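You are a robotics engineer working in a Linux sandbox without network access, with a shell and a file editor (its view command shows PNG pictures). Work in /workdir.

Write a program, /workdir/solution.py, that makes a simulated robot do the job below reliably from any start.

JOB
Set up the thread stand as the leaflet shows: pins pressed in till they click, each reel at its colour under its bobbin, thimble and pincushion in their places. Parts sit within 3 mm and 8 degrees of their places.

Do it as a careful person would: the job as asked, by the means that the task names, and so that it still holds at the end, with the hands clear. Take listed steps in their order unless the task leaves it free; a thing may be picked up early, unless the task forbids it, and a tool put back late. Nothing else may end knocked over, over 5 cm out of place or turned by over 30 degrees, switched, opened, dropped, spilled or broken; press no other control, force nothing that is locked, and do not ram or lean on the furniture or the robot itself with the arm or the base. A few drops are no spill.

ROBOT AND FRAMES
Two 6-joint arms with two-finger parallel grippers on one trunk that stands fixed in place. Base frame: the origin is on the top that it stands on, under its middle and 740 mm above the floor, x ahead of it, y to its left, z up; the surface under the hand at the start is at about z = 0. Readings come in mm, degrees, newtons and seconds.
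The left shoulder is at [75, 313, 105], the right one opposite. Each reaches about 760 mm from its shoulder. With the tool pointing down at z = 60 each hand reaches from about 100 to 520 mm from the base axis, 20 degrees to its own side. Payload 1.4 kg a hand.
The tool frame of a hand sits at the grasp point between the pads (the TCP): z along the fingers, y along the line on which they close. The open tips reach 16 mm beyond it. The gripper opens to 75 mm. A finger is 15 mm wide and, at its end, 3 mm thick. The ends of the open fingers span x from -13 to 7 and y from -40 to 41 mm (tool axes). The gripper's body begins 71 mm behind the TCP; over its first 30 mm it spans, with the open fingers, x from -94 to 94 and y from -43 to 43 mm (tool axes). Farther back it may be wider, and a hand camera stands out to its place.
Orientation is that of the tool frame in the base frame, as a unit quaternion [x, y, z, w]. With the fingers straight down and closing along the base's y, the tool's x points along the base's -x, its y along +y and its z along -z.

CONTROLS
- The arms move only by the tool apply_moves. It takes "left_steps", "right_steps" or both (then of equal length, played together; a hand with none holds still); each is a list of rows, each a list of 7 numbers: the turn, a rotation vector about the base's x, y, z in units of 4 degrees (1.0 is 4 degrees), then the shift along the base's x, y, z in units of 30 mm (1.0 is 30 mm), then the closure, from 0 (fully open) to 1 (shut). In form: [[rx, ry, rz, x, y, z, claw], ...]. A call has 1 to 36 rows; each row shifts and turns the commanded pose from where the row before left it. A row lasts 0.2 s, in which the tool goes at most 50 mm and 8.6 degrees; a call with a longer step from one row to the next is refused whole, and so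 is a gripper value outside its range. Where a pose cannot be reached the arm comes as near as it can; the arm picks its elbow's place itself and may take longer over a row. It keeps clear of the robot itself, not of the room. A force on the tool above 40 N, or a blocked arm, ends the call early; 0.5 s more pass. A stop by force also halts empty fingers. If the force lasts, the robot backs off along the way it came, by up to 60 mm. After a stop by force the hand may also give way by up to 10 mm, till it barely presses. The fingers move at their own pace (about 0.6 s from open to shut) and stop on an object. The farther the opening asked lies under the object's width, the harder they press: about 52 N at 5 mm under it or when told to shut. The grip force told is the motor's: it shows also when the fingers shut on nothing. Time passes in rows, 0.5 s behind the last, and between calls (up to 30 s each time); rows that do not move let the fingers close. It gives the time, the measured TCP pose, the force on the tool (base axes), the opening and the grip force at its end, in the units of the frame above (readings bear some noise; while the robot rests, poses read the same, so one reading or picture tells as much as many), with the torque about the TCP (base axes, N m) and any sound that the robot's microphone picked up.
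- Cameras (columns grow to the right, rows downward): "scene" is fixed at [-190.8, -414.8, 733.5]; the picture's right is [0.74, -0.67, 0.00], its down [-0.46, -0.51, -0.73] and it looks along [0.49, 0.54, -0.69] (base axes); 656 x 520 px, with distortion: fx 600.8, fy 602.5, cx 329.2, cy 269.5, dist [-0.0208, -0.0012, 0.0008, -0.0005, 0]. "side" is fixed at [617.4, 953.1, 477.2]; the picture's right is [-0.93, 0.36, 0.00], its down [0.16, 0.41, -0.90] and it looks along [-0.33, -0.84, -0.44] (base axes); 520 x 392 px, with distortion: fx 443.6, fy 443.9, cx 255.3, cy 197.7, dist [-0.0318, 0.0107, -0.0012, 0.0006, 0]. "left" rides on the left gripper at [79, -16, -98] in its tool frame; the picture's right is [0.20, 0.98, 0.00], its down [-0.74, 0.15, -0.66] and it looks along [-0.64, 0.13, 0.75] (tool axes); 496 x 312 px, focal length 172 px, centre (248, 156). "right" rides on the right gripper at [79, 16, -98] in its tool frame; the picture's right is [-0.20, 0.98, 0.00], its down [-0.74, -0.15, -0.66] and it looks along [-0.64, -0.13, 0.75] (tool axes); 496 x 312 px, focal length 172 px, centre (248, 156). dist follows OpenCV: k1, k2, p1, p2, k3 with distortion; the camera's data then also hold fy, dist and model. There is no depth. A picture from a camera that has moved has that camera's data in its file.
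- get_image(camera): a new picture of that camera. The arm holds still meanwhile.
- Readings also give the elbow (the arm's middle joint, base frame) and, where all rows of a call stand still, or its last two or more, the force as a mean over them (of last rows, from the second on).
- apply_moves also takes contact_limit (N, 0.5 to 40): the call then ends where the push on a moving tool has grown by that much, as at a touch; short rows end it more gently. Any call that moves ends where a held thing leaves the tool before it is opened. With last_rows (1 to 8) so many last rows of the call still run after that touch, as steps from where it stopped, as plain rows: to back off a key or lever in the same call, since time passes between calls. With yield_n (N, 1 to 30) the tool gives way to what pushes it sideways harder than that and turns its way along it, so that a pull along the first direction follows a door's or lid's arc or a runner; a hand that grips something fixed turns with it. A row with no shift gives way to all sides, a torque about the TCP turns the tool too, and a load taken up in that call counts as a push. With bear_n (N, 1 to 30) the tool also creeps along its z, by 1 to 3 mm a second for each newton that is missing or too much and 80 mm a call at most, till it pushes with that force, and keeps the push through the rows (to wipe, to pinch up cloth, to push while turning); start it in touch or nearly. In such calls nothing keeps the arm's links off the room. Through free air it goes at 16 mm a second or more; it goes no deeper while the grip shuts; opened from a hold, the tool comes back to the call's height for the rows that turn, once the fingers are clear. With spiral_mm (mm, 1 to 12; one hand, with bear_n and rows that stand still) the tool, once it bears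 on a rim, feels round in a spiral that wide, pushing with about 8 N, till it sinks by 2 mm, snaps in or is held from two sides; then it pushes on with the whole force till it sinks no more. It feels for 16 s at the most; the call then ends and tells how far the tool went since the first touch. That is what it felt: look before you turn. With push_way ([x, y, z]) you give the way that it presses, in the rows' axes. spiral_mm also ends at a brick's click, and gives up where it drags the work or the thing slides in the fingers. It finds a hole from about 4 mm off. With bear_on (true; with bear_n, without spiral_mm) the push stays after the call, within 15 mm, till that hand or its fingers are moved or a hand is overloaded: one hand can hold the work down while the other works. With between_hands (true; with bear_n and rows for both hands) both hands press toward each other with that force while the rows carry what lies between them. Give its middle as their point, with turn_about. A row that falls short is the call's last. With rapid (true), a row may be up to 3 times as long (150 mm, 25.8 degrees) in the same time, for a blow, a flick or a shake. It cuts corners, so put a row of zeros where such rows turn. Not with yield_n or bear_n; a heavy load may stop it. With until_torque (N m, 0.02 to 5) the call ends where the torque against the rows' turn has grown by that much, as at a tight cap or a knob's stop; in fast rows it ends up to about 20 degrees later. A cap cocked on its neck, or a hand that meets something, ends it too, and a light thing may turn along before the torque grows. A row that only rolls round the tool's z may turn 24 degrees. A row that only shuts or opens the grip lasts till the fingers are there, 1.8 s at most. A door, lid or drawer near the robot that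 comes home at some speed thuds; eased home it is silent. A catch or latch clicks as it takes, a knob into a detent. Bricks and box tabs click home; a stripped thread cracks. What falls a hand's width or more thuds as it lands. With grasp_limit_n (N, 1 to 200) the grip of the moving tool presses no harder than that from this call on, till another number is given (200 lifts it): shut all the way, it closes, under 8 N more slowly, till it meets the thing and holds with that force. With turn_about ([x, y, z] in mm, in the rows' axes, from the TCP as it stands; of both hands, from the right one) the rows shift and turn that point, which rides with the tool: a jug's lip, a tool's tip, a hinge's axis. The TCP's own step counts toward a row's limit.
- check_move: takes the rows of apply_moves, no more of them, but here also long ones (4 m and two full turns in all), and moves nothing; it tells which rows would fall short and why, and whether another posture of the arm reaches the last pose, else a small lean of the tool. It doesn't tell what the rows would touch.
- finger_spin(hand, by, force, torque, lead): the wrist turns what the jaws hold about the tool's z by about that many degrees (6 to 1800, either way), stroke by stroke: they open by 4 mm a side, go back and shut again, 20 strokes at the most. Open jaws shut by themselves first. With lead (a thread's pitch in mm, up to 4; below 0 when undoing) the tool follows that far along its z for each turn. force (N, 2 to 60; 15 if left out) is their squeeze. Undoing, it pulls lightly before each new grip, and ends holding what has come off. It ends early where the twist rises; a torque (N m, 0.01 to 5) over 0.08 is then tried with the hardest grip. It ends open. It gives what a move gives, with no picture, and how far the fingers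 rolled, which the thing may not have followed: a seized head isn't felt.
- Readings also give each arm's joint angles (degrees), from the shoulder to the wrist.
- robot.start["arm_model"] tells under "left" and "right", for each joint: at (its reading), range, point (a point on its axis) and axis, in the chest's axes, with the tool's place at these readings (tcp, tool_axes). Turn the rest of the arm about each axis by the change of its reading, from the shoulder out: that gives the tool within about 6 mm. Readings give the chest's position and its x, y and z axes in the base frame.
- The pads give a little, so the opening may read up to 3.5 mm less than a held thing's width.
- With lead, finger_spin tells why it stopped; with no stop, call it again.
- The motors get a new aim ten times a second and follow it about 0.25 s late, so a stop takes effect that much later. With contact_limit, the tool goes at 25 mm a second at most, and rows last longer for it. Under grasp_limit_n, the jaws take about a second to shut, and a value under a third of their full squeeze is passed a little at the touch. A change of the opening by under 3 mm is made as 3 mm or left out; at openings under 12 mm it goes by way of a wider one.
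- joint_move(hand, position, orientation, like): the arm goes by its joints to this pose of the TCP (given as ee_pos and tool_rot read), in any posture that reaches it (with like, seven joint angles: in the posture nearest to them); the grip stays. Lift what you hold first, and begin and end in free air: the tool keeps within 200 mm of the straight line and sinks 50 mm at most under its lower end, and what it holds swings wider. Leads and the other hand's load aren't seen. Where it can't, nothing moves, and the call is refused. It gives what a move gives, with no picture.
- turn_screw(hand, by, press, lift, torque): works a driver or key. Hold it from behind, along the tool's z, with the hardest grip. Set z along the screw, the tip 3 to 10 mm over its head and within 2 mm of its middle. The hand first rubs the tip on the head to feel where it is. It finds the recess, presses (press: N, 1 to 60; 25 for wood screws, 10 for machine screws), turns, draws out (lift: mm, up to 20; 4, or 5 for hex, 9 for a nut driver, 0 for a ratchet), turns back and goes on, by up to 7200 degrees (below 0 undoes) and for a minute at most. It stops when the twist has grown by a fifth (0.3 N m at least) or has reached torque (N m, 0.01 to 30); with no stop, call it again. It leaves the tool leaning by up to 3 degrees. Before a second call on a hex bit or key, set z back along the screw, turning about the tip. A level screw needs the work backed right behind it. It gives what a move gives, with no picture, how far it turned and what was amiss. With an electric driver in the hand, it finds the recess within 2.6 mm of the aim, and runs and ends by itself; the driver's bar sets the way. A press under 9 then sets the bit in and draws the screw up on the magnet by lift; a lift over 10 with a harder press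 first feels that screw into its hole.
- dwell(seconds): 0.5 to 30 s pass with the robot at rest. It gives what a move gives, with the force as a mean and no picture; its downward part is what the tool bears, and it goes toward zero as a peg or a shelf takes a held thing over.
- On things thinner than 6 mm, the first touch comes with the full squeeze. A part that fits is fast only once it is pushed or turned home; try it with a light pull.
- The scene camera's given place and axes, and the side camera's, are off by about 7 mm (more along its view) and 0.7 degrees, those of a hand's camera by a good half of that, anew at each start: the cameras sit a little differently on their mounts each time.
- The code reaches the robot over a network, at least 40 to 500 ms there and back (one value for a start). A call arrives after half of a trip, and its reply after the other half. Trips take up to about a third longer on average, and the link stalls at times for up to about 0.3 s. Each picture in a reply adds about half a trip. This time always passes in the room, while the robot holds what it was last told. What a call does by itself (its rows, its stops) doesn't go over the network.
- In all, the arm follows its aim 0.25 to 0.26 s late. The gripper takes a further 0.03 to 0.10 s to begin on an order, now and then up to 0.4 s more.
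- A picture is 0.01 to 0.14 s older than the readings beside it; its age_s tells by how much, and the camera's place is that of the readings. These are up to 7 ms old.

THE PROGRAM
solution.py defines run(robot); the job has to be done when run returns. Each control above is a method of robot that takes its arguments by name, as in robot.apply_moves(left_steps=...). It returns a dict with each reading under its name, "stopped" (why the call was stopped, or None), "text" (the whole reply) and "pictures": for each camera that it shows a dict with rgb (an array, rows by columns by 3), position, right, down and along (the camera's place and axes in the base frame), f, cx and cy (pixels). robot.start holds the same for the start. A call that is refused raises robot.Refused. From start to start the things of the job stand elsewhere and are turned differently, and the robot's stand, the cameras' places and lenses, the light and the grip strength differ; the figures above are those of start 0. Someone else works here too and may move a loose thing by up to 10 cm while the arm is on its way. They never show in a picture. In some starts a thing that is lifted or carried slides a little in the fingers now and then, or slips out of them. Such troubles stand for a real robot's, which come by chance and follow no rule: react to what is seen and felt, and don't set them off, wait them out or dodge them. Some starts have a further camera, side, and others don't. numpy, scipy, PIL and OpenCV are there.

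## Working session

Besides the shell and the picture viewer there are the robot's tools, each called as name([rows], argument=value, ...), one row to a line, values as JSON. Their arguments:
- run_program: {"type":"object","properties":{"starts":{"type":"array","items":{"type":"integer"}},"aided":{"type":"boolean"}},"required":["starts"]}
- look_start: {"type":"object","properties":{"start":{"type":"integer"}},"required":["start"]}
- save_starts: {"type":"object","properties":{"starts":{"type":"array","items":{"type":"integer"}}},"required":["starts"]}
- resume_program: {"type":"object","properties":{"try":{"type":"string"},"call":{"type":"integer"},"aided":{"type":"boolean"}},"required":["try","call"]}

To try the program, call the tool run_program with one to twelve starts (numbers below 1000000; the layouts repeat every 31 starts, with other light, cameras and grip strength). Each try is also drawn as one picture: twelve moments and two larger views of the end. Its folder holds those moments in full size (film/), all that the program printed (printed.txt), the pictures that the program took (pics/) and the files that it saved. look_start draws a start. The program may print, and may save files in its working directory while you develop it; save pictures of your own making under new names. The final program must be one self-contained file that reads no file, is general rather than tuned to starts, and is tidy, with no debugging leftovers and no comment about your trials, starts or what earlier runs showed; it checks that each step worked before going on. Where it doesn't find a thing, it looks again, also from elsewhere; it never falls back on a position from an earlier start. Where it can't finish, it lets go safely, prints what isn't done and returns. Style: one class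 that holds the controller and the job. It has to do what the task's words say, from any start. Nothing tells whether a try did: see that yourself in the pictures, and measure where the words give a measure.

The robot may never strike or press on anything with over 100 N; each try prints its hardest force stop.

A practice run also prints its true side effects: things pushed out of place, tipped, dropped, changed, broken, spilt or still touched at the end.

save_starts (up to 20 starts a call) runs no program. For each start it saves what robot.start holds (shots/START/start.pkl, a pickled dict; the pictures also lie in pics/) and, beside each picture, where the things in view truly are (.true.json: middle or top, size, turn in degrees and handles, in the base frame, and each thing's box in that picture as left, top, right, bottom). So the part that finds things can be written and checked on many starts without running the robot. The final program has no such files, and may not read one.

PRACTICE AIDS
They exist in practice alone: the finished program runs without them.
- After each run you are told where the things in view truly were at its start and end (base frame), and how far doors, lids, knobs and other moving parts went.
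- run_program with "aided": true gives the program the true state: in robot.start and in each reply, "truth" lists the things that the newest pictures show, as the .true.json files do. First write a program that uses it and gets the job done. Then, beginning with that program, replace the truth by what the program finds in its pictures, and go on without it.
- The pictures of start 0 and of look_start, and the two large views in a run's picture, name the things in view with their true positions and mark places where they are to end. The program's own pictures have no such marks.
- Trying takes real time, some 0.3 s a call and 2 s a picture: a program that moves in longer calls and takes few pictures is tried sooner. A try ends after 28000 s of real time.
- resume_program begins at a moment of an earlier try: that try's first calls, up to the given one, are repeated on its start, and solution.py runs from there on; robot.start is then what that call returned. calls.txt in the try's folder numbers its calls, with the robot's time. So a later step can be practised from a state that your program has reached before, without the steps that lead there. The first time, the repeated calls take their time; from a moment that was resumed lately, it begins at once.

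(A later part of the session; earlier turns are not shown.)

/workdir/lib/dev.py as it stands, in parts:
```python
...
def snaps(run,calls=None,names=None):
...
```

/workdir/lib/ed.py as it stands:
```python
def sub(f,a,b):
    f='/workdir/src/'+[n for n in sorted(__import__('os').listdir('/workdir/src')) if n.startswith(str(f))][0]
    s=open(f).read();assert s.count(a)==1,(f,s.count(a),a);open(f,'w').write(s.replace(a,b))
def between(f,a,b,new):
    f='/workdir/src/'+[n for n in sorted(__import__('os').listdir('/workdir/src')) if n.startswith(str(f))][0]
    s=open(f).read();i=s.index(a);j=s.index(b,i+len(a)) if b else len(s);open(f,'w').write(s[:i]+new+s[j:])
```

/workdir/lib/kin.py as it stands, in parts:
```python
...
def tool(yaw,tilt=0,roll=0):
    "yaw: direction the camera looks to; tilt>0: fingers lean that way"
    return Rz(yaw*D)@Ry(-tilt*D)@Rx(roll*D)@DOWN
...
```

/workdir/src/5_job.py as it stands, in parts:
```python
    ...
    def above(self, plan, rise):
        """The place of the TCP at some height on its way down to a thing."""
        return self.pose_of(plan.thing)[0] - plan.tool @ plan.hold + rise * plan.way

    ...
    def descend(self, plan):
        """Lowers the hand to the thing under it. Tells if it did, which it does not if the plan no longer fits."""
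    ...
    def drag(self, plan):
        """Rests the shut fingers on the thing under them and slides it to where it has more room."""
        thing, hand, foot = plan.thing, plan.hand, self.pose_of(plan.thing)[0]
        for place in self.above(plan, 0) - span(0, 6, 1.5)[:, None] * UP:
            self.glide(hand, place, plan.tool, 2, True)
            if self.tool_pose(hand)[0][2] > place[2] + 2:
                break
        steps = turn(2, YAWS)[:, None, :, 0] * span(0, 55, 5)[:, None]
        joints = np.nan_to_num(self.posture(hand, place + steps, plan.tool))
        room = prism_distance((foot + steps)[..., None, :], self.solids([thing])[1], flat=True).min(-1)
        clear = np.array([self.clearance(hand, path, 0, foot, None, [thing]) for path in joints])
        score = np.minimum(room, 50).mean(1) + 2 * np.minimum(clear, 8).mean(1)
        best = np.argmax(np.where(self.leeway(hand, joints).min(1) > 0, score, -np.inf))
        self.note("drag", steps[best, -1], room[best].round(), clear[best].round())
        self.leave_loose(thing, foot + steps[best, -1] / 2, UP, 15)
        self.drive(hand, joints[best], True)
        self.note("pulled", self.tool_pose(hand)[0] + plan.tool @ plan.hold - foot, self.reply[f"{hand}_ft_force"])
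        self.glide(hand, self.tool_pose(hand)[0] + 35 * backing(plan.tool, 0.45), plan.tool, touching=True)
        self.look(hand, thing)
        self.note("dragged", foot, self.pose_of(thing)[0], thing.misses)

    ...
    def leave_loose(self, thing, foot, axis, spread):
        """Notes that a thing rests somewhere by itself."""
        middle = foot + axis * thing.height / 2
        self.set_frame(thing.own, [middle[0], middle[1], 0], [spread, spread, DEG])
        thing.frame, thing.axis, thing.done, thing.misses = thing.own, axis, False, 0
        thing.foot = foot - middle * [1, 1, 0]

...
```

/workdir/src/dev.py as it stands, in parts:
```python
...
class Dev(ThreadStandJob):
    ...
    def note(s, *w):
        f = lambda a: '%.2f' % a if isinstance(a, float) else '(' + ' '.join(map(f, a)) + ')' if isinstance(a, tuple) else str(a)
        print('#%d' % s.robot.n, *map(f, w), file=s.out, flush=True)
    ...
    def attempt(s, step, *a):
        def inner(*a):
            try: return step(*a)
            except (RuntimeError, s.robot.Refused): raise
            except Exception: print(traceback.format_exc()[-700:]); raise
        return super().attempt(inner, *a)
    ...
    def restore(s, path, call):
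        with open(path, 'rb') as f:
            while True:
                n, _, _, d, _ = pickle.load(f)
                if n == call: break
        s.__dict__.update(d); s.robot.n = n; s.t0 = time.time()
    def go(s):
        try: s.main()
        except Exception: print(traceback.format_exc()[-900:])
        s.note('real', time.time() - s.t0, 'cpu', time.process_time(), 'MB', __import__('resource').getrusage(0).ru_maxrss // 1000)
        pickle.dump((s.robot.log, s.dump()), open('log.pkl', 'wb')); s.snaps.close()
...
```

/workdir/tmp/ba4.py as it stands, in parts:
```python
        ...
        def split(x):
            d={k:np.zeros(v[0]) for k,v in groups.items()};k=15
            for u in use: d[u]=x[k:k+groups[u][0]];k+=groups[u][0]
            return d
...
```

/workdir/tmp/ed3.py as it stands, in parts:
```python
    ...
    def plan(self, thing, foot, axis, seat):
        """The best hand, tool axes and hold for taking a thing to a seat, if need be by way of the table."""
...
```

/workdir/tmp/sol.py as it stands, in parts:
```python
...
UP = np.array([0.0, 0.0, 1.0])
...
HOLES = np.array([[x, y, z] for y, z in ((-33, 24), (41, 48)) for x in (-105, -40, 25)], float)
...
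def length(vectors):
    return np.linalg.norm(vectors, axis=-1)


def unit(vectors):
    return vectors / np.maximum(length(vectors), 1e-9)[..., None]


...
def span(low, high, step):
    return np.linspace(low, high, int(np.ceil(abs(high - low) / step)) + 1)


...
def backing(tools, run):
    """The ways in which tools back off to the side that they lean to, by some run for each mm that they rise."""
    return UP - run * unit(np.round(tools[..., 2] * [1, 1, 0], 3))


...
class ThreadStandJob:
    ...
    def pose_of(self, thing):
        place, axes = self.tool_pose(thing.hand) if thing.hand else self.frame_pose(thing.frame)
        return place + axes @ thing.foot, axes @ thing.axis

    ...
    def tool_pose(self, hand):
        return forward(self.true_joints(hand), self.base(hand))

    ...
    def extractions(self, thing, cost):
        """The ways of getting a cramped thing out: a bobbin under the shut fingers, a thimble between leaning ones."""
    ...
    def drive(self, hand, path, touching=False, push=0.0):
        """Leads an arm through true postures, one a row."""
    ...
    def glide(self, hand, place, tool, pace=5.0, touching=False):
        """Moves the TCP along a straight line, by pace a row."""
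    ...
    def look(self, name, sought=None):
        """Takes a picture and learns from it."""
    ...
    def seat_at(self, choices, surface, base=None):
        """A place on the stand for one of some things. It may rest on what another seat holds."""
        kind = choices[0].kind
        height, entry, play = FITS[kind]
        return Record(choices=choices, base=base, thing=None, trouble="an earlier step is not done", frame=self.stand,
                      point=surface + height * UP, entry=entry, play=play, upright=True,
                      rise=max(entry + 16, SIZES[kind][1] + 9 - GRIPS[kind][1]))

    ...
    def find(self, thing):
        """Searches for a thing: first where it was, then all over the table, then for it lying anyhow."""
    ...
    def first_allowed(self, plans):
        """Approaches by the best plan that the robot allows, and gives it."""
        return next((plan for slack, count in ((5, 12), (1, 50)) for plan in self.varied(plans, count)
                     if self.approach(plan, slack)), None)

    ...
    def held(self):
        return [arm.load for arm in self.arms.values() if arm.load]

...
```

View /workdir/tmp/a.png

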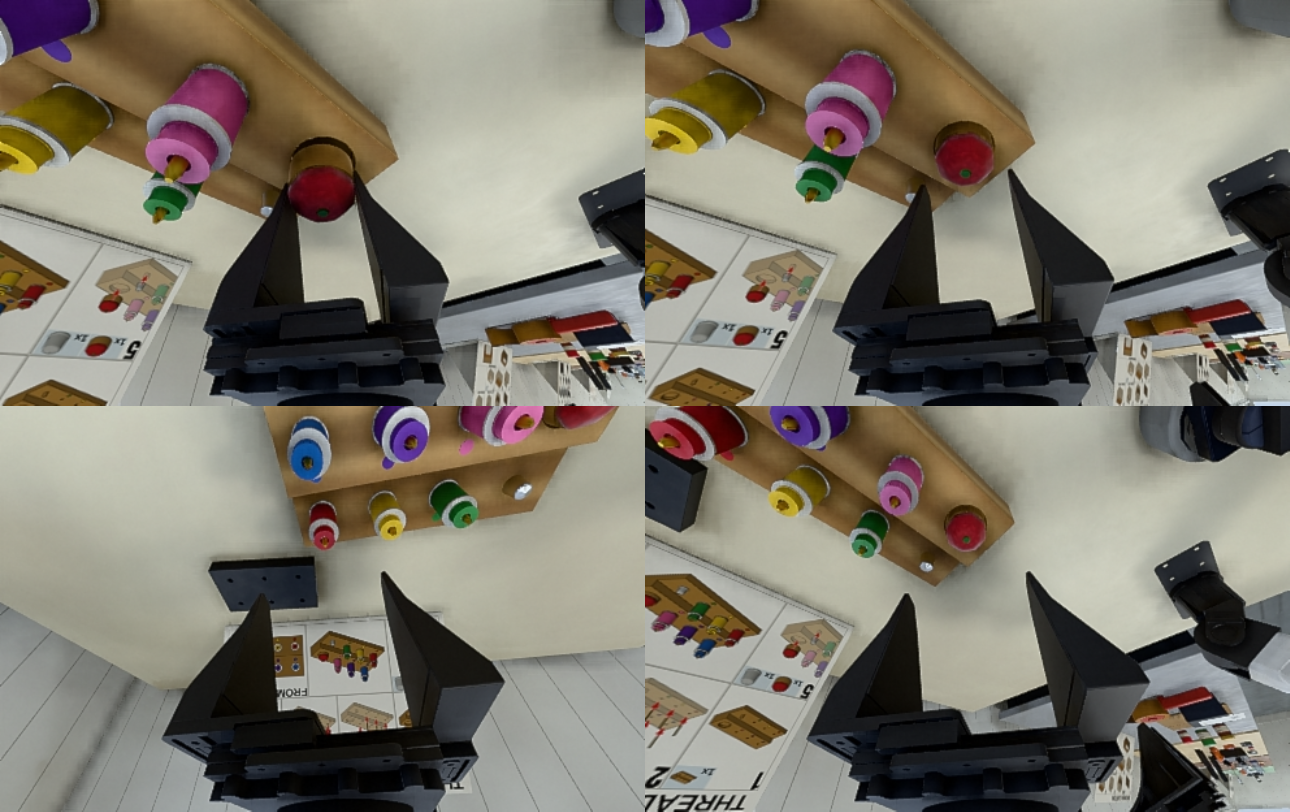

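```bash
cd /workdir && python - <<'E'
L=[l.split() for l in open('runs/044_start296/calls.txt') if l.strip()]
c={'apply_moves':'a','check_move':'c','get_image':'I','joint_move':'J','dwell':'d'}
s=''.join(c[l[3]] for l in L)
for k in range(500,1400,100): print(k,L[k][1],s[k:k+100])
E
grep -n "green bobbin" runs/045_start296/notes.txt runs/045_start327/notes.txt runs/041_start265/notes.txt | grep plan | cut -c1-220; ls runs/044_start296/pics | grep png | sed -n '140,200p' | tr '\n' ' '
```

```text
500 794.3 IcaIaaaIaaIaaIacaIaaaIaIaaaaaIcccaIaaaIaaIaaaaaaaIcacacccccccccccacaIaIaaaaaaIaaaaIacccccccccccccccc
600 928.7 ccccccccccccccccccccccaccacaIaaaIaaaIaaaaaIaccccccccccccacaccccccccccacaccaccacacacaccccaIaaaaaIaIaI
700 1008.0 aIJaacacaccccccacaccccccccccaccacaccaccaccaccccacaccaccaccacccacacaccccacacccaIcaIacccacaccccccccccc
800 1083.6 acaccccccccccacaccccccacacaccacacaccaccacacaccaccccccacccacccaccacaccacacccacccaIcaIacacaccccccccccc
900 1149.0 acaccccccccccacaccccccacacaccacacacacaccaccacccaccacacccacaIaIaIaaaIacaIaaIaaIaaIcaIaaIaaIaaIacaIaIa
1000 1249.5 IaaIcaIaaaIaaIaaIacaIaIaIaaIcaaIaaIaaIaaIacccccccccccccccacccaccaaIaIaIaIaJccccacaccccacacccacacacca
1100 1380.7 cccacaccacacccaccaccccacaccaccaccccccccacaccaIcaIaccccccccccccacaccccccccccacacccccccacaccaccacccaca
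1200 1441.6 cacacacacaccacccacaccacacacaccccccccccaIcaIaccccccccccacaccccccccccccaccacacaccaccacccacacacacacacac
1300 1509.5 cacccacaccacaccacacccccccaIaaaaaIaIaIaaaIaJaacaIcaIcaIIIacacccccacacacacccacaIaaaIaIaaaaaaaIacaIaaaI
runs/045_start296/notes.txt:251:#587 plan green bobbin 7.20 right [-0.09  0.33 -0.94] [ 0.31 -1.16  1.  ] 0 [ 107.68 -366.61    0.  ] [0. 0. 1.]
runs/045_start296/notes.txt:257:#604 plan green bobbin 0.65 right [-0.04  0.08 -1.  ] [0. 0. 1.] 37 [ 137.55 -356.61    0.  ] [0. 0. 1.]
runs/045_start327/notes.txt:229:#521 plan green bobbin 7.21 right [-0.04  0.34 -0.94] [ 0.16 -1.19  1.  ] 0 [ 106.15 -364.74    0.  ] [0. 0. 1.]
runs/045_start327/notes.txt:237:#541 plan green bobbin 2.70 right [-0.21  0.37 -0.91] [0. 0. 1.] 37 [ 128.39 -353.93    0.  ] [0. 0. 1.]
runs/041_start265/notes.txt:237:#558 plan green bobbin 7.26 right [-0.03  0.26 -0.97] [ 0.16 -1.19  1.  ] 0 [ 106.16 -366.4     0.  ] [0. 0. 1.]
runs/041_start265/notes.txt:244:#580 plan green bobbin 1.77 right [-0.03  0.26 -0.97] [0. 0. 1.] 37 [ 132.58 -356.29    0.  ] [0. 0. 1.]
256_right.png 262_right.png 265_right.png 268_right.png 272_right.png 275_right.png 283_right.png 286_right.png 294_right.png 299_right.png 304_right.png 308_right.png 311_right.png 315_right.png 324_right.png 327_right.png 334_right.png 337_right.png 343_right.png 347_right.png 350_right.png 352_right.png 356_right.png 359_right.png 364_right.png 367_right.png 370_right.png 377_left.png 381_left.png 384_left.png 387_left.png 392_left.png 397_left.png 400_left.png 403_left.png 412_right.png 416_right.png 418_right.png 421_right.png 425_right.png 429_right.png 432_right.png 435_right.png 439_right.png 443_right.png 448_right.png 451_right.png 454_right.png 458_right.png 461_right.png 464_right.png 471_right.png 475_right.png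 478_right.png 481_right.png 486_right.png 495_right.png 498_right.png 501_right.png 506_right.png 509_right.png 
```

```bash
cd /workdir && python - <<'E'
import cv2,glob,numpy as np,os,json
L=[l.split() for l in open('runs/044_start296/calls.txt') if l.strip()]
calls=[int(l[0]) for l in L if l[3]=='get_image']
fs=sorted((f for f in glob.glob('runs/044_start296/pics/*.png') if not os.path.basename(f).startswith('000')),key=lambda f:int(os.path.basename(f).split('_')[0]))
print(len(calls),len(fs))
m=dict(zip(calls,fs))
sel=[c for c in calls if 565<=c<=705]+[c for c in calls if 1320<=c<=1345]
print(sel)
ims=[]
for c in sel[:20]:
    im=cv2.resize(cv2.imread(m[c]),(400,252));cv2.putText(im,str(c),(5,20),0,.7,(0,255,255),2);ims.append(im)
ims+=[0*ims[0]]*(-len(ims)%4)
cv2.imwrite('tmp/a.png',np.vstack([np.hstack(ims[k:k+4]) for k in range(0,len(ims),4)]))
E
```

```text
236 236
[569, 571, 578, 583, 629, 633, 637, 643, 690, 696, 698, 700, 702, 1327, 1333, 1335, 1337, 1341]
```

View /workdir/tmp/a.png

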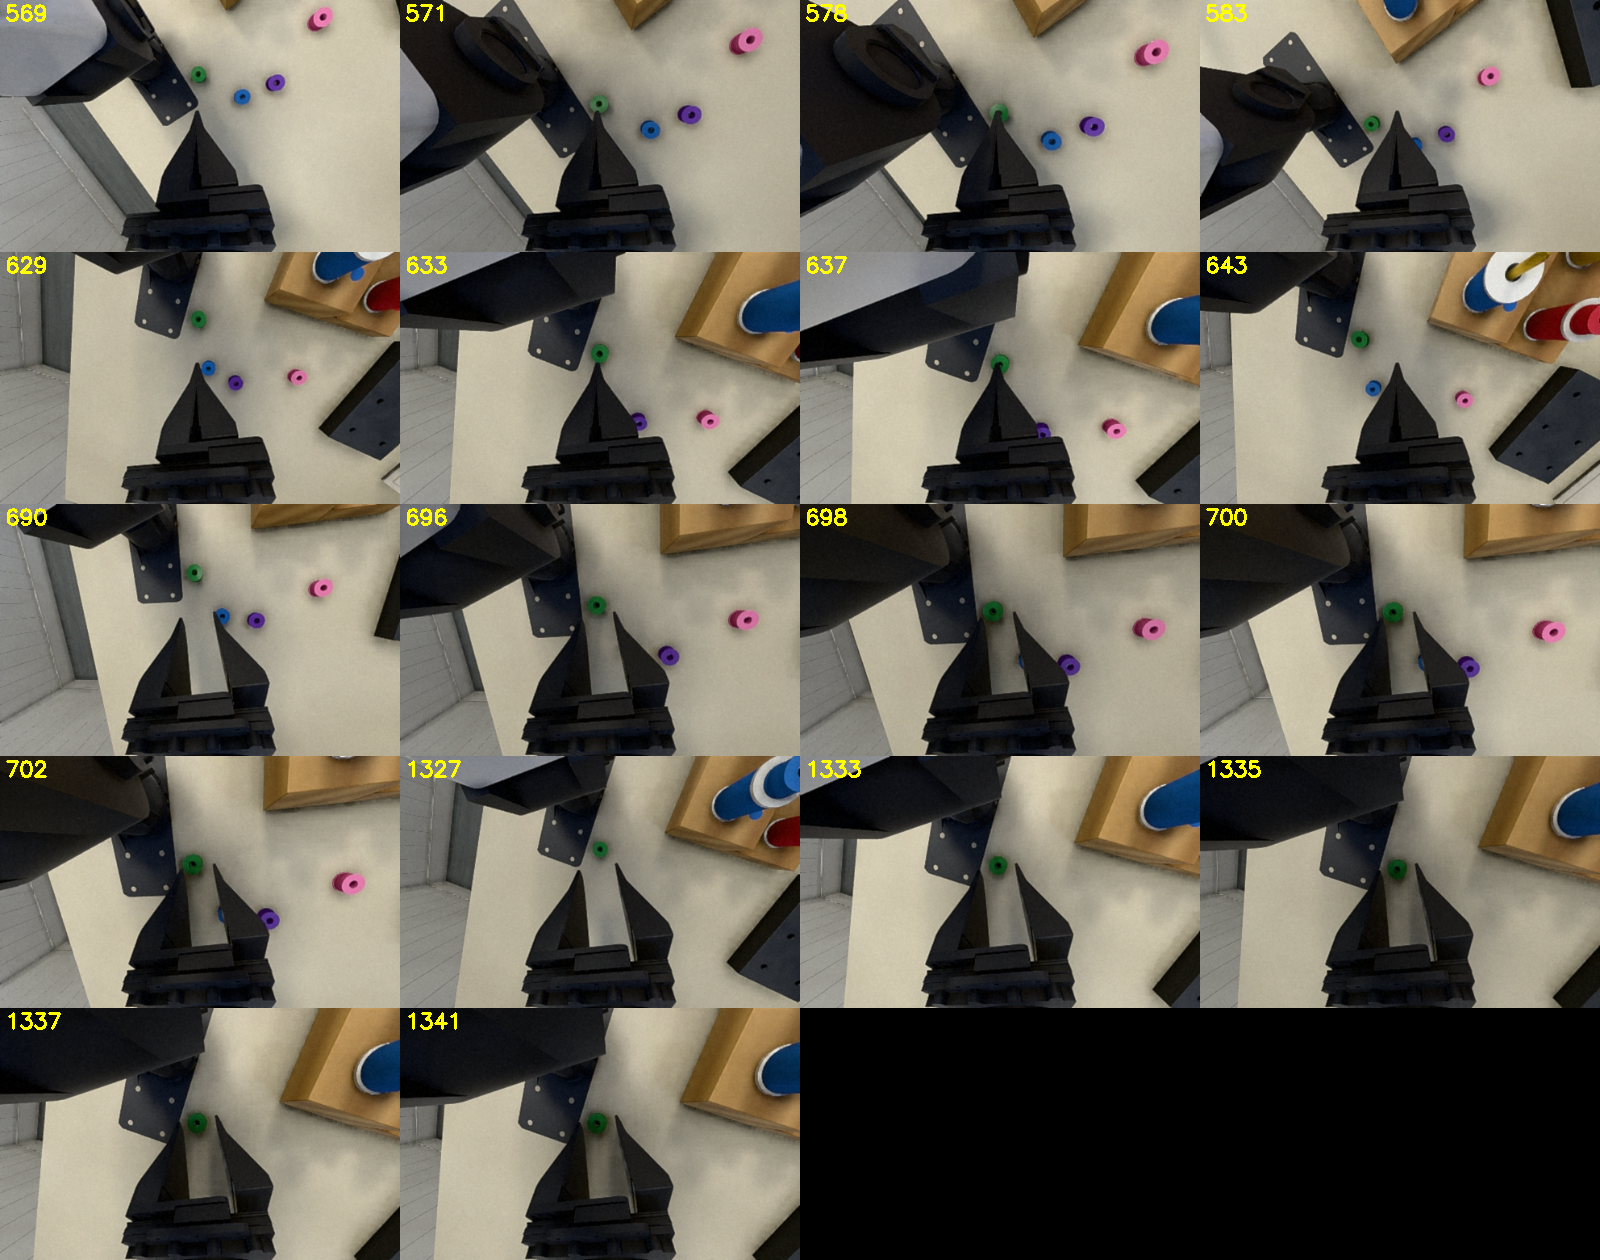

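```bash
cd /workdir && grep -n "def lead_for" -A12 src/0_head.py; python - <<'E'
import glob,re,numpy as np,pickle
for f in sorted(glob.glob('runs/0[34]*/notes.txt')):
    L=open(f).read().split('\n')
    for i,l in enumerate(L):
        if ' dragged ' in l:
            v=[np.array(x.split(),float) for x in re.findall(r'\[([^\]]*)\]',l)]
            j=max(k for k in range(i) if ' drag ' in L[k]); t=max(k for k in range(j) if ' take ' in L[k])
            p=L[i-1] if 'pulled' in L[i-1] else ''
            n=lambda s:int(s.split()[0][1:])
            print(f[5:17],'steps',n(L[j])-n(L[t]),'moved %.0f'%np.linalg.norm(v[1]-v[0]),re.sub(' +',' ',p[p.find('['):])[:70],'take',re.sub(' +',' ',L[t][L[t].find('['):]))
E
```

```text
228:def lead_for(postures, push):
229-    """How far the motors have to lead on beyond postures for the tool to press straight down with a push (N)."""
230-    places, axes, _ = chain(postures)
231-    levers = np.cross(axes, places[:, 6:] - places[:, :6])[..., 2] / 1000
232-    return -np.reshape(push, (-1, 1)) * levers / STIFFNESS
233-
234-
235-def camera_mount(hand):
236-    """The nominal place and axes of a hand's camera in its tool frame."""
237-    side = SIDES[hand]
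238-    along, right = unit(np.array([-0.6428, 0.1328 * side, 0.7545])), np.array([0.2029 * side, 0.9792, 0])
239-    down = unit(np.cross(along, right))
240-    return np.array([78.5, -16.2 * side, -97.7]), np.stack([np.cross(down, along), down, along], 1)
032_start110 steps 1 moved 0 [49.39 7.89 -0.93] [-1.2, 0.5, 0.4] take [-1.93 -0.36 -0.18]
032_start110 steps 3 moved 18 [52.05 8.84 -3.97] [-0.2, -0.4, -0.8] take [-0.57 0.53 -0.31]
033_start11/ steps 4 moved 27 [-13.55 -53.67 -2.14] [0.2, -0.8, 0.4] take [ 0.29 -0.35 0.15]
033_start11/ steps 4 moved 27 [ 15.02 -53.05 -3.88] [-0.1, 1.2, -0.1] take [0.1 0.08 1.58]
033_start13/ steps 4 moved 27 [-56.72 -13.69 -3.17] [1.2, 0.1, -0.1] take [ 0.86 -0.89 -0.36]
033_start15/ steps 3 moved 27 [-13.49 -51.97 -1.48] [0.0, 2.2, -0.3] take [-0.66 -0.67 -0.36]
036_start149 steps 2 moved 40 [54.04 0.36 0.16] [-1.3, 0.4, -0.6] take [-1.06 0.1 -0.84]
036_start149 steps 2 moved 41 [54.68 1.18 0.03] [-2.1, -1.0, -0.6] take [0.45 0.43 0.1 ]
036_start149 steps 2 moved 30 [56.01 1.24 -0.52] [-1.9, -1.1, -0.1] take [-0.52 0.14 -0.1 ]
036_start149 steps 3 moved 19 [56.06 -0.22 -2.02] [-2.8, -0.8, -0.1] take [ 0.12 -0.14 -0.24]
036_start149 steps 3 moved 4 [55.47 -0.58 -0.29] [-1.8, -0.9, 0.1] take [-0.55 -0.04 0.72]
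036_start149 steps 1 moved 0 [54.11 0.84 2. ] [-1.6, -0.2, -0.3] take [ 0.98 -0.29 1.06]
036_start149 steps 3 moved 11 [54.16 2.52 -1.99] [-3.3, -0.6, -1.1] take [0.35 0.66 0.75]
036_start149 steps 3 moved 2 [54.78 -0.69 0.29] [-4.1, -0.9, -0.6] take [ 0.1 -0.4 -0.78]
036_start149 steps 4 moved 11 [55.51 -0.25 -2.08] [-1.9, -0.5, -0.5] take [-0.34 0.45 1.21]
036_start149 steps 3 moved 2 [54.31 0.7 -2. ] [-2.0, -0.1, -1.5] take [-0.82 1.2 -0.64]
036_start149 steps 2 moved 1 [54.76 0.98 1.33] [-3.8, -0.2, -0.9] take [ 0.55 0.38 -0.27]
036_start149 steps 5 moved 18 [55.36 0.11 -6.06] [-1.3, -0.4, -1.1] take [ 1.12 -0.71 -0.13]
036_start180 steps 2 moved 16 [53.79 -0.14 -1.48] [-2.1, -0.8, 0.4] take [-1.5 -0.48 -0.86]
036_start180 steps 2 moved 51 [52.94 -3.08 -0.03] [-1.9, 0.5, 0.6] take [-0.02 -0.38 -1.1 ]
036_start180 steps 3 moved 45 [52.81 1.67 -1.32] [-1.8, 0.0, -0.1] take [ 0.78 0.43 -0.43]
036_start180 steps 3 moved 8 [56.21 1.56 -0.73] [-1.7, 0.8, 0.6] take [0.21 0.44 0.16]
036_start180 steps 3 moved 8 [55.9 0.35 -0.49] [-0.7, -0.3, -0.2] take [-0.09 0.85 -0.78]
036_start180 steps 3 moved 17 [54.03 0.65 -1.97] [-1.2, 0.8, -0.5] take [ 0.41 -0.06 0.2 ]
036_start180 steps 2 moved 0 [54.81 -0.64 2.78] [-3.1, -0.5, 0.4] take [-0.35 -0.13 1.37]
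036_start180 steps 3 moved 6 [56.04 1.76 -1.13] [-1.4, -0.3, 0.7] take [1.13 0.07 0.3 ]
036_start180 steps 3 moved 13 [56.22 0.58 -3.26] [-0.9, -0.9, 0.1] take [-0.66 -0.49 -0.05]
036_start180 steps 4 moved 45 [55.15 2.2 -2.12] [-1.6, -0.1, -0.1] take [ 0.24 -0.15 0.71]
036_start180 steps 3 moved 1 [56.39 1.07 1.33] [-3.6, -0.9, -2.1] take [0.43 0.66 0.74]
036_start180 steps 3 moved 1 [54.71 0.26 -0.99] [-3.0, 1.0, -0.6] take [ 0.35 0.26 -2.09]
038_start118 steps 1 moved 27 [35.14 42.4 5.11] [-2.1, -2.9, -1.1] take [-0.31 0.14 0.09]
040_start211 steps 3 moved 45 [53.33 0.53 -1.03] [-1.9, -0.2, 0.6] take [ 0.47 -0.08 0.5 ]
040_start211 steps 3 moved 43 [52.58 -0.41 -0.88] [-1.3, 0.5, 0.8] take [-0.18 0.64 0.26]
041_start265 steps 3 moved 28 [50.7 6.1 -2.22] [-1.2, -0.8, -0.3] take [-2.24 0.43 0.23]
045_start296 steps 3 moved 32 [52.74 9.65 -2.24] [-1.3, -0.1, 0.0] take [-0.61 1.34 0.7 ]
045_start327 steps 3 moved 25 [51.69 7.11 -4.71] [-1.7, 0.6, -0.4] take [-1.51 0.42 -0.44]
```

```bash
cd /workdir && cat tmp/x_l25.py; cat mk.py; sed -n '244,258p' runs/045_start296/notes.txt | cut -c1-210; sed -n '575,590p' runs/045_start296/calls.txt | tr '\n' ';'
```

```text
def main(s):
    s.restore('/workdir/runs/036_start118/snaps.pkl',754);t=s.thimble;s.look('right')
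    seat=s.seat_at([t],PEG);s.fill(seat);print(seat.trouble,s.filled(seat))
Dev.main=main
import sys,glob
s=''.join(open(f).read() for f in sorted(glob.glob('/workdir/src/[0-9]*.py')))
for a in sys.argv[1:]: s+=open(a).read()
compile(s,'s','exec');open('/workdir/solution.py','w').write(s)
#579 dab [-0.44 -0.29 13.58] [-0.5, -0.8, 0.0]
#580 down [-0.03 -0.23 -0.2 ] [0.4, 0.6, 0.9]
#581 load [-0.11  0.03  0.04 -0.04  0.18 -0.07] 0.78183633
#581 centre [-0.27  0.03 -0.03]
#581 seated [-0.27  0.03 -0.03] [-0.95 -0.26 -0.17] 90.76
#584 placed yellow bobbin 0
#584 confirm yellow bobbin [-0.42 -0.36  0.  ] 1.44
#587 plan green bobbin 7.20 right [-0.09  0.33 -0.94] [ 0.31 -1.16  1.  ] 0 [ 107.68 -366.61    0.  ] [0. 0. 1.]
#592 take 15.50 0 [0.16 0.18 0.67]
#595 take 6 0 [-0.61  1.34  0.7 ]
#598 drag [54.53  7.18  0.  ] [24. 29. 34. 39. 44. 49. 52. 52. 52. 53. 52. 49.] [ 9. 10. 10. 10. 10. 10. 10. 10. 10. 10. 10. 10.]
#599 pulled [52.74  9.65 -2.24] [-1.3, -0.1, 0.0]
#601 dragged [ 107.5  -366.42    0.  ] [ 137.55 -356.61    0.  ] 0
#604 plan green bobbin 0.65 right [-0.04  0.08 -1.  ] [0. 0. 1.] 37 [ 137.55 -356.61    0.  ] [0. 0. 1.]
#608 take 15.50 0 [ 0.8  -0.55 -0.77]
575 897.4 s apply_moves;576 898.4 s apply_moves;577 899.4 s apply_moves;578 899.5 s get_image;579 901.5 s apply_moves;580 903.4 s apply_moves;581 903.5 s get_image;582 905.1 s apply_moves;583 907.1 s apply_moves;584 907.2 s get_image;585 914.6 s apply_moves;586 914.9 s check_move;587 921.9 s apply_moves;588 922.0 s get_image;589 925.1 s apply_moves;590 926.2 s apply_moves;
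```

```bash
cd /workdir && cat > tmp/x_drag.py <<'E'

class Miss(Dev):
    """Test harness: the first drags stay above the thing."""
    k=0
    def drag(s,plan):
        s.k+=1
        if s.k<=2:
            foot=s.pose_of(plan.thing)[0];s.leave_loose(plan.thing,foot,UP,15)
            s.glide(plan.hand,s.tool_pose(plan.hand)[0]+35*backing(plan.tool,.45),plan.tool,touching=True);s.look(plan.hand,plan.thing);s.note('NOOP');return
        super().drag(plan)
    def approach(s,plan,slack):
        n=s.robot.n;ok=super().approach(plan,slack);s.note('app',slack,plan.cost,plan.hand,plan.gap,plan.tool[:,2],plan.tool[:,0],ok,s.robot.n-n);return ok
    def main(s):
        s.restore('/workdir/runs/045_start296/snaps.pkl',584);t=s.bobbins[2];s.look('right')
        seat=s.seat_at([t],HOLES[2])
        for _ in range(5):
            if not s.held(): print(s.attempt(s.fetch,[t],seat))
        print(s.held() and 'held')
def run(robot): Miss(robot).go()
E
python mk.py src/dev.py tmp/x_drag.py
```

```text
(no output)
```

resume_program(try="045_start296", call=584)

```text
start 296: the program ran to its end; ended at 1059 s after 122 calls; force stops 0; side effects: ts bobbin green is still touched; picture: runs/046_start296/film.png
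truly, at the start (base frame, mm): thread stand middle [258.0, -180.0, 24.0], turned 91.0 degrees; red cotton reel middle [441.0, 141.0, 21.0], turned -3.0 degrees; red wound bobbin middle [102.0, -631.0, 6.0], turned -58.0 degrees; yellow cotton reel middle [348.0, 64.0, 21.0], turned -86.0 degrees; yellow wound bobbin middle [282.0, -598.0, 6.0], turned -42.0 degrees; green cotton reel middle [513.0, 179.0, 21.0], turned 30.0 degrees; green wound bobbin middle [108.0, -365.0, 6.0], turned 134.0 degrees; blue cotton reel middle [256.0, 0.0, 21.0], turned 5.0 degrees; blue wound bobbin middle [150.0, -422.0, 6.0], turned -61.0 degrees; purple cotton reel middle [459.0, -148.0, 21.0], turned -161.0 degrees; purple wound bobbin middle [196.0, -430.0, 6.0], turned 67.0 degrees; pink cotton reel middle [227.0, 135.0, 21.0], turned 167.0 degrees; pink wound bobbin middle [274.0, -391.0, 6.0], turned 80.0 degrees; steel thimble middle [98.0, -101.0, 11.0], turned 154.0 degrees; red pincushion middle [115.0, 82.0, 19.0], turned -78.0 degrees; brass reel pin middle [384.0, -333.0, 48.0], turned -96.0 degrees
truly, at the end (base frame, mm): thread stand middle [258.0, -180.0, 24.0], turned 91.0 degrees; red cotton reel middle [293.0, -284.0, 47.0], turned -48.0 degrees; red wound bobbin middle [293.0, -284.0, 74.0], turned 24.0 degrees; yellow cotton reel middle [292.0, -219.0, 47.0], turned -124.0 degrees; yellow wound bobbin middle [292.0, -219.0, 74.0], turned 26.0 degrees; green cotton reel middle [292.0, -155.0, 47.0], turned -9.0 degrees; green wound bobbin middle [155.0, -351.0, 54.0], turned 133.0 degrees; blue cotton reel middle [219.0, -285.0, 71.0], turned -56.0 degrees; blue wound bobbin middle [150.0, -422.0, 6.0], turned -61.0 degrees; purple cotton reel middle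 [218.0, -220.0, 71.0], turned -162.0 degrees; purple wound bobbin middle [196.0, -430.0, 6.0], turned 67.0 degrees; pink cotton reel middle [216.0, -155.0, 71.0], turned 137.0 degrees; pink wound bobbin middle [274.0, -391.0, 6.0], turned 80.0 degrees; steel thimble middle [98.0, -101.0, 11.0], turned 154.0 degrees; red pincushion middle [115.0, 82.0, 19.0], turned -78.0 degrees; brass reel pin middle [294.0, -284.0, 49.0], turned -87.0 degrees
None
None
None
None
None
held
```

```bash
cd /workdir && grep -v " take \| load " runs/046_start296/notes.txt | sed 's/  */ /g' | cut -c1-130 | head -110
```

```text
#588 app 5 7.20 right 0 [-0.09 0.33 -0.94] [-0.24 0.91 0.34] True 3
#588 plan green bobbin 7.20 right [-0.09 0.33 -0.94] [ 0.31 -1.16 1. ] 0 [ 107.67 -366.62 0. ] [0. 0. 1.]
#597 NOOP
#598 barred right 21 (row 19: the arm would meet the robot's body; short by 4.0 mm and 0.0 degrees; a
#598 app 5 9.08 right 0 [ 0.11 0.41 -0.91] [0.23 0.88 0.42] False 1
#599 barred right 23 (row 21: the arm would meet the robot's body; short by 10.0 mm and 1.0 degrees; 
#599 app 5 9.50 right 0 [ 0.19 0.46 -0.87] [0.33 0.8 0.5 ] False 1
#600 barred right 15 (row 13: the arm would meet the robot's body; short by 4.0 mm and 0.0 degrees; a
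#600 app 5 12.56 right 0 [ 0. 0.26 -0.97] [0. 0.97 0.26] False 1
#601 barred right 13 (row 12: the arm would meet the robot's body; short by 6.0 mm and 0.0 degrees; a
#601 app 5 15.29 right 0 [-0.07 0.25 -0.97] [-0.25 0.93 0.26] False 1
#602 barred right 18 (row 17: the arm would meet the robot's body; short by 6.0 mm and 0.0 degrees; a
#602 app 5 10.32 right 0 [ 0.04 0.34 -0.94] [0.12 0.93 0.34] False 1
#604 barred right 19 (row 13: the arm would meet the robot's body; short by 6.0 mm and 0.0 degrees; n
#604 app 5 14.26 right 37 [ 0.07 0.57 -0.82] [0.11 0.81 0.57] False 2
#606 barred right 28 (row 24: the arm would meet the robot's body; short by 9.0 mm and 0.0 degrees; n
#606 app 5 14.30 right 0 [ 0.25 0.43 -0.87] [0.43 0.75 0.5 ] False 2
#608 app 5 15.95 right 0 [-0.11 0.41 -0.91] [-0.23 0.88 0.42] True 2
#608 plan green bobbin 15.95 right [-0.11 0.41 -0.91] [ 0.31 -1.16 1. ] 0 [ 107.06 -366.34 0. ] [0. 0. 1.]
#616 NOOP
#617 barred right 25 (row 23: the arm would meet the robot's body; short by 8.0 mm and 1.0 degrees; a
#617 app 5 9.70 right 0 [ 0.19 0.46 -0.87] [0.33 0.8 0.5 ] False 1
#618 barred right 19 (row 18: the arm would meet the robot's body; short by 9.0 mm and 0.0 degrees; a
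#618 app 5 10.31 right 0 [ 0.11 0.41 -0.91] [0.23 0.88 0.42] False 1
#620 barred right 19 (row 14: the arm would meet the robot's body; short by 18.0 mm and 0.0 degrees; 
#620 app 5 15.47 right 31 [ 0.02 0.17 -0.98] [0.13 0.98 0.17] False 2
#622 barred right 27 (row 23: the arm would meet the robot's body; short by 6.0 mm and 0.0 degrees; n
#622 app 5 13.75 right 0 [ 0.25 0.43 -0.87] [0.43 0.75 0.5 ] False 2
#624 barred right 18 (row 12: the arm would meet the robot's body; short by 5.0 mm and 0.0 degrees; n
#624 app 5 15.79 right 37 [ 0.07 0.57 -0.82] [0.11 0.81 0.57] False 2
#626 barred right 25 (row 19: the arm would meet the robot's body; short by 14.0 mm and 1.0 degrees; 
#626 app 5 19.90 right 31 [ 0. 0. -1.] [-0.26 0.97 0. ] False 2
#627 barred right 19 (row 13: the arm would meet the robot's body; short by 10.0 mm and 0.0 degrees; 
#627 app 5 13.16 right 31 [ 0.07 0.25 -0.97] [0.25 0.93 0.26] False 1
#628 barred right 19 (row 14: the arm would meet the robot's body; short by 8.0 mm and 0.0 degrees; n
#628 app 5 17.23 right 33 [ 0. 0.09 -1. ] [0. 1. 0.09] False 1
#631 app 5 17.80 right 0 [ 0. 0.42 -0.91] [0. 0.91 0.42] True 3
#631 plan green bobbin 17.80 right [ 0. 0.42 -0.91] [ 0. -1.2 1. ] 0 [ 107.68 -366.54 0. ] [0. 0. 1.]
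#642 drag [54.53 7.18 0. ] [24. 29. 34. 39. 44. 49. 52. 52. 52. 53. 52. 49.] [10. 10. 10. 10. 10. 10. 10. 10. 10. 10. 10. 10.]
#643 pulled [53.15 9.22 -3.46] [-1.3, 0.4, 0.1]
#645 dragged [ 107.64 -366.22 0. ] [ 110.25 -362.7 0. ] 0
#646 barred right 32 (row 30: the arm would meet the robot's body; short by 11.0 mm and 1.0 degrees; 
#646 app 5 13.08 right 0 [ 0.19 0.46 -0.87] [0.33 0.8 0.5 ] False 1
#646 app 5 16.87 right 31 [-0.09 -0.01 -1. ] [-0.99 -0.13 0.09] False 0
#647 barred right 22 (row 20: the arm would meet the robot's body; short by 6.0 mm and 0.0 degrees; a
#647 app 5 15.94 right 0 [ 0.11 0.41 -0.91] [0.23 0.88 0.42] False 1
#649 barred right 24 (row 13: the arm would meet the robot's body; short by 3.0 mm and 2.0 degrees; n
#650 barred right 35 (row 29: the arm would meet the robot's body; short by 16.0 mm and 1.0 degrees; 
#650 app 5 20.54 right 31 [ 0. 0. -1.] [-0.26 0.97 0. ] False 3
#650 app 5 19.02 right 0 [-0.26 -0.03 -0.97] [-0.96 -0.13 0.26] False 0
#652 barred right 20 (row 14: the arm would meet the robot's body; short by 11.0 mm and 1.0 degrees; 
#652 app 5 19.43 right 35 [ 0.07 0.25 -0.97] [0.25 0.93 0.26] False 2
#654 barred right 21 (row 17: the arm would meet the robot's body; short by 18.0 mm and 0.0 degrees; 
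#654 app 5 22.17 right 31 [ 0. 0.09 -1. ] [0. 1. 0.09] False 2
#656 barred right 21 (row 15: the arm would meet the robot's body; short by 7.0 mm and 0.0 degrees; n
#656 app 5 18.57 right 37 [ 0.22 0.53 -0.82] [0.31 0.76 0.57] False 2
#657 barred right 20 (row 14: the arm would meet the robot's body; short by 12.0 mm and 0.0 degrees; 
#657 app 5 25.72 right 37 [-0.25 0.43 -0.87] [-0.43 0.75 0.5 ] False 1
#658 barred right 19 (row 13: the arm would meet the robot's body; short by 7.0 mm and 0.0 degrees; n
#658 app 5 21.94 right 37 [ 0.07 0.57 -0.82] [0.11 0.81 0.57] False 1
#660 barred right 21 (row 17: the arm would meet the robot's body; short by 13.0 mm and 0.0 degrees; 
#660 app 5 22.41 right 33 [-0.02 0.08 -1. ] [-0.26 0.96 0.09] False 2
#661 barred right 21 (row 15: the arm would meet the robot's body; short by 19.0 mm and 1.0 degrees; 
#661 app 5 21.17 right 31 [ 0.1 0.24 -0.97] [0.37 0.89 0.26] False 1
#663 barred right 32 (row 29: the arm would meet the robot's body; short by 15.0 mm and 0.0 degrees; 
#663 app 1 13.08 right 0 [ 0.19 0.46 -0.87] [0.33 0.8 0.5 ] False 2
#663 app 1 16.87 right 31 [-0.09 -0.01 -1. ] [-0.99 -0.13 0.09] False 0
#664 barred right 22 (row 20: the arm would meet the robot's body; short by 3.0 mm and 0.0 degrees; a
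#664 app 1 15.94 right 0 [ 0.11 0.41 -0.91] [0.23 0.88 0.42] False 1
#666 barred right 35 (row 29: the arm would meet the robot's body; short by 16.0 mm and 1.0 degrees; 
#666 app 1 20.54 right 31 [ 0. 0. -1.] [-0.26 0.97 0. ] False 2
#666 app 1 19.02 right 0 [-0.26 -0.03 -0.97] [-0.96 -0.13 0.26] False 0
#668 barred right 20 (row 14: the arm would meet the robot's body; short by 11.0 mm and 1.0 degrees; 
#668 app 1 19.43 right 35 [ 0.07 0.25 -0.97] [0.25 0.93 0.26] False 2
#670 barred right 21 (row 17: the arm would meet the robot's body; short by 18.0 mm and 0.0 degrees; 
#670 app 1 22.17 right 31 [ 0. 0.09 -1. ] [0. 1. 0.09] False 2
#672 barred right 20 (row 14: the arm would meet the robot's body; short by 6.0 mm and 0.0 degrees; n
#672 app 1 18.57 right 37 [ 0.22 0.53 -0.82] [0.31 0.76 0.57] False 2
#673 barred right 20 (row 14: the arm would meet the robot's body; short by 12.0 mm and 0.0 degrees; 
#673 app 1 25.72 right 37 [-0.25 0.43 -0.87] [-0.43 0.75 0.5 ] False 1
#674 barred right 19 (row 13: the arm would meet the robot's body; short by 7.0 mm and 0.0 degrees; n
#674 app 1 21.94 right 37 [ 0.07 0.57 -0.82] [0.11 0.81 0.57] False 1
#676 barred right 21 (row 17: the arm would meet the robot's body; short by 13.0 mm and 0.0 degrees; 
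#676 app 1 22.41 right 33 [-0.02 0.08 -1. ] [-0.26 0.96 0.09] False 2
#677 barred right 21 (row 15: the arm would meet the robot's body; short by 19.0 mm and 1.0 degrees; 
#677 app 1 21.17 right 31 [ 0.1 0.24 -0.97] [0.37 0.89 0.26] False 1
#678 barred right 34 (row 28: the arm would meet the robot's body; short by 7.0 mm and 1.0 degrees; n
#678 app 1 21.35 right 31 [ 0.29 0.5 -0.82] [0.41 0.71 0.57] False 1
#681 app 1 24.74 right 0 [ 0. 0.34 -0.94] [0. 0.94 0.34] True 3
#681 plan green bobbin 24.74 right [ 0. 0.34 -0.94] [ 0. -1.2 1. ] 0 [ 110.25 -362.7 0. ] [0. 0. 1.]
#690 drag [55. 0. 0.] [27. 32. 37. 42. 47. 52. 52. 51. 51. 51. 52. 50.] [10. 10. 10. 10. 10. 10. 10. 10. 10. 10. 10. 10.]
#691 pulled [50.56 5.94 -1.03] [-0.8, 0.5, 3.4]
#693 dragged [ 110.69 -362.14 0. ] [ 153.69 -351.89 0. ] 0
#696 app 5 0.10 right 37 [ 0.04 -0.08 -1. ] [-0.5 0.86 -0.09] True 3
#696 plan green bobbin 0.10 right [ 0.04 -0.08 -1. ] [0. 0. 1.] 37 [ 153.69 -351.89 0. ] [0. 0. 1.]
#704 shut 19.70
#706 real 143.77 cpu 37.79 MB 131
```

```bash
cd /workdir && grep -n "detours" src/*.py | cut -c1-170; PYTHONPATH=lib python - <<'E'
from ed import *
sub('5_job','''        for place in self.above(plan, 0) - span(0, 6, 1.5)[:, None] * UP:''','''        for place in self.above(plan, 0) - span(self.first, 6, 1.5)[:, None] * UP:''')
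sub('5_job','''        self.drive(hand, joints[best], True)
''','''        self.drive(hand, joints[best], True, self.push)
''')
E
cat > tmp/x_drag.py <<'E'

class Miss(Dev):
    def main(s):
        s.restore('/workdir/runs/045_start296/snaps.pkl',584);s.look('right')
        for k in range(24):
            t=s.bobbins[3+k%3];t.tried=[];s.first,s.push=[(0,0),(3,0),(3,2),(3,4)][k%4]
            def step():
                plans=[p for p in s.extractions(t,0) if p.hand=='right' and -.94<p.tool[2,2]<-.89]
                plan=s.first_allowed(plans);f=s.pose_of(t)[0]
                if plan and s.descend(plan):
                    s.drag(plan);d=s.pose_of(t)[0]-f;print(k,s.first,s.push,'moved %.0f'%length(d),'along %.1f'%(unit(d)@unit(plan.tool[:,0]*[1,1,0])),t.misses)
            e=s.attempt(step)
            if e: print(k,e)
def run(robot): Miss(robot).go()
E
python mk.py src/dev.py tmp/x_drag.py
```

```text
src/1_filter.py:73:                      detours=0, searches=0)
src/2_room.py:237:        if seat.entry and (thing.kind == "pin" or thing.kind in STEEPEST and not thing.detours):
src/5_job.py:400:        options, thing.detours = [], thing.detours + 1
```

resume_program(try="045_start296", call=584)

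```text
start 296: the program ran to its end; ended at 1479 s after 356 calls; force stops 0; side effects: none; picture: runs/047_start296/film.png
truly, at the start (base frame, mm): thread stand middle [258.0, -180.0, 24.0], turned 91.0 degrees; red cotton reel middle [441.0, 141.0, 21.0], turned -3.0 degrees; red wound bobbin middle [102.0, -631.0, 6.0], turned -58.0 degrees; yellow cotton reel middle [348.0, 64.0, 21.0], turned -86.0 degrees; yellow wound bobbin middle [282.0, -598.0, 6.0], turned -42.0 degrees; green cotton reel middle [513.0, 179.0, 21.0], turned 30.0 degrees; green wound bobbin middle [108.0, -365.0, 6.0], turned 134.0 degrees; blue cotton reel middle [256.0, 0.0, 21.0], turned 5.0 degrees; blue wound bobbin middle [150.0, -422.0, 6.0], turned -61.0 degrees; purple cotton reel middle [459.0, -148.0, 21.0], turned -161.0 degrees; purple wound bobbin middle [196.0, -430.0, 6.0], turned 67.0 degrees; pink cotton reel middle [227.0, 135.0, 21.0], turned 167.0 degrees; pink wound bobbin middle [274.0, -391.0, 6.0], turned 80.0 degrees; steel thimble middle [98.0, -101.0, 11.0], turned 154.0 degrees; red pincushion middle [115.0, 82.0, 19.0], turned -78.0 degrees; brass reel pin middle [384.0, -333.0, 48.0], turned -96.0 degrees
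truly, at the end (base frame, mm): thread stand middle [258.0, -180.0, 24.0], turned 91.0 degrees; red cotton reel middle [293.0, -284.0, 47.0], turned -48.0 degrees; red wound bobbin middle [293.0, -284.0, 74.0], turned 24.0 degrees; yellow cotton reel middle [292.0, -219.0, 47.0], turned -124.0 degrees; yellow wound bobbin middle [292.0, -219.0, 74.0], turned 26.0 degrees; green cotton reel middle [292.0, -155.0, 47.0], turned -9.0 degrees; green wound bobbin middle [108.0, -365.0, 6.0], turned 134.0 degrees; blue cotton reel middle [219.0, -285.0, 71.0], turned -56.0 degrees; blue wound bobbin middle [146.0, -421.0, 6.0], turned -66.0 degrees; purple cotton reel middle [218.0, -220.0, 71.0], turned -162.0 degrees; purple wound bobbin middle [211.0, -419.0, 6.0], turned 65.0 degrees; pink cotton reel middle [216.0, -155.0, 71.0], turned 137.0 degrees; pink wound bobbin middle [257.0, -457.0, 6.0], turned 74.0 degrees; steel thimble middle [98.0, -101.0, 11.0], turned 154.0 degrees; red pincushion middle [115.0, 82.0, 19.0], turned -78.0 degrees; brass reel pin middle [294.0, -284.0, 49.0], turned -87.0 degrees
0 0 0 moved 20 along -0.2 0
1 3 0 moved 38 along 0.2 0
2 3 2 moved 46 along -0.6 0
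3 3 4 moved 44 along -0.7 0
4 0 0 moved 14 along 0.8 0
5 3 0 moved 44 along -0.8 0
6 3 2 moved 47 along -0.3 0
7 3 4 moved 37 along -1.0 0
8 0 0 moved 28 along 0.9 0
9 3 0 moved 47 along -0.6 0
10 3 2 moved 51 along 0.1 0
11 3 4 moved 55 along 0.9 0
12 0 0 moved 12 along 0.9 0
13 3 0 moved 42 along -1.0 0
14 3 2 moved 48 along 0.3 0
15 3 4 moved 44 along -0.8 0
16 0 0 moved 26 along 0.7 0
17 3 0 moved 28 along 1.0 0
18 3 2 moved 50 along 0.0 0
19 3 4 moved 54 along 0.9 0
20 0 0 moved 18 along -0.8 0
21 3 0 moved 28 along 0.6 0
22 3 2 moved 39 along -0.9 0
23 3 4 moved 57 along 1.0 0
```

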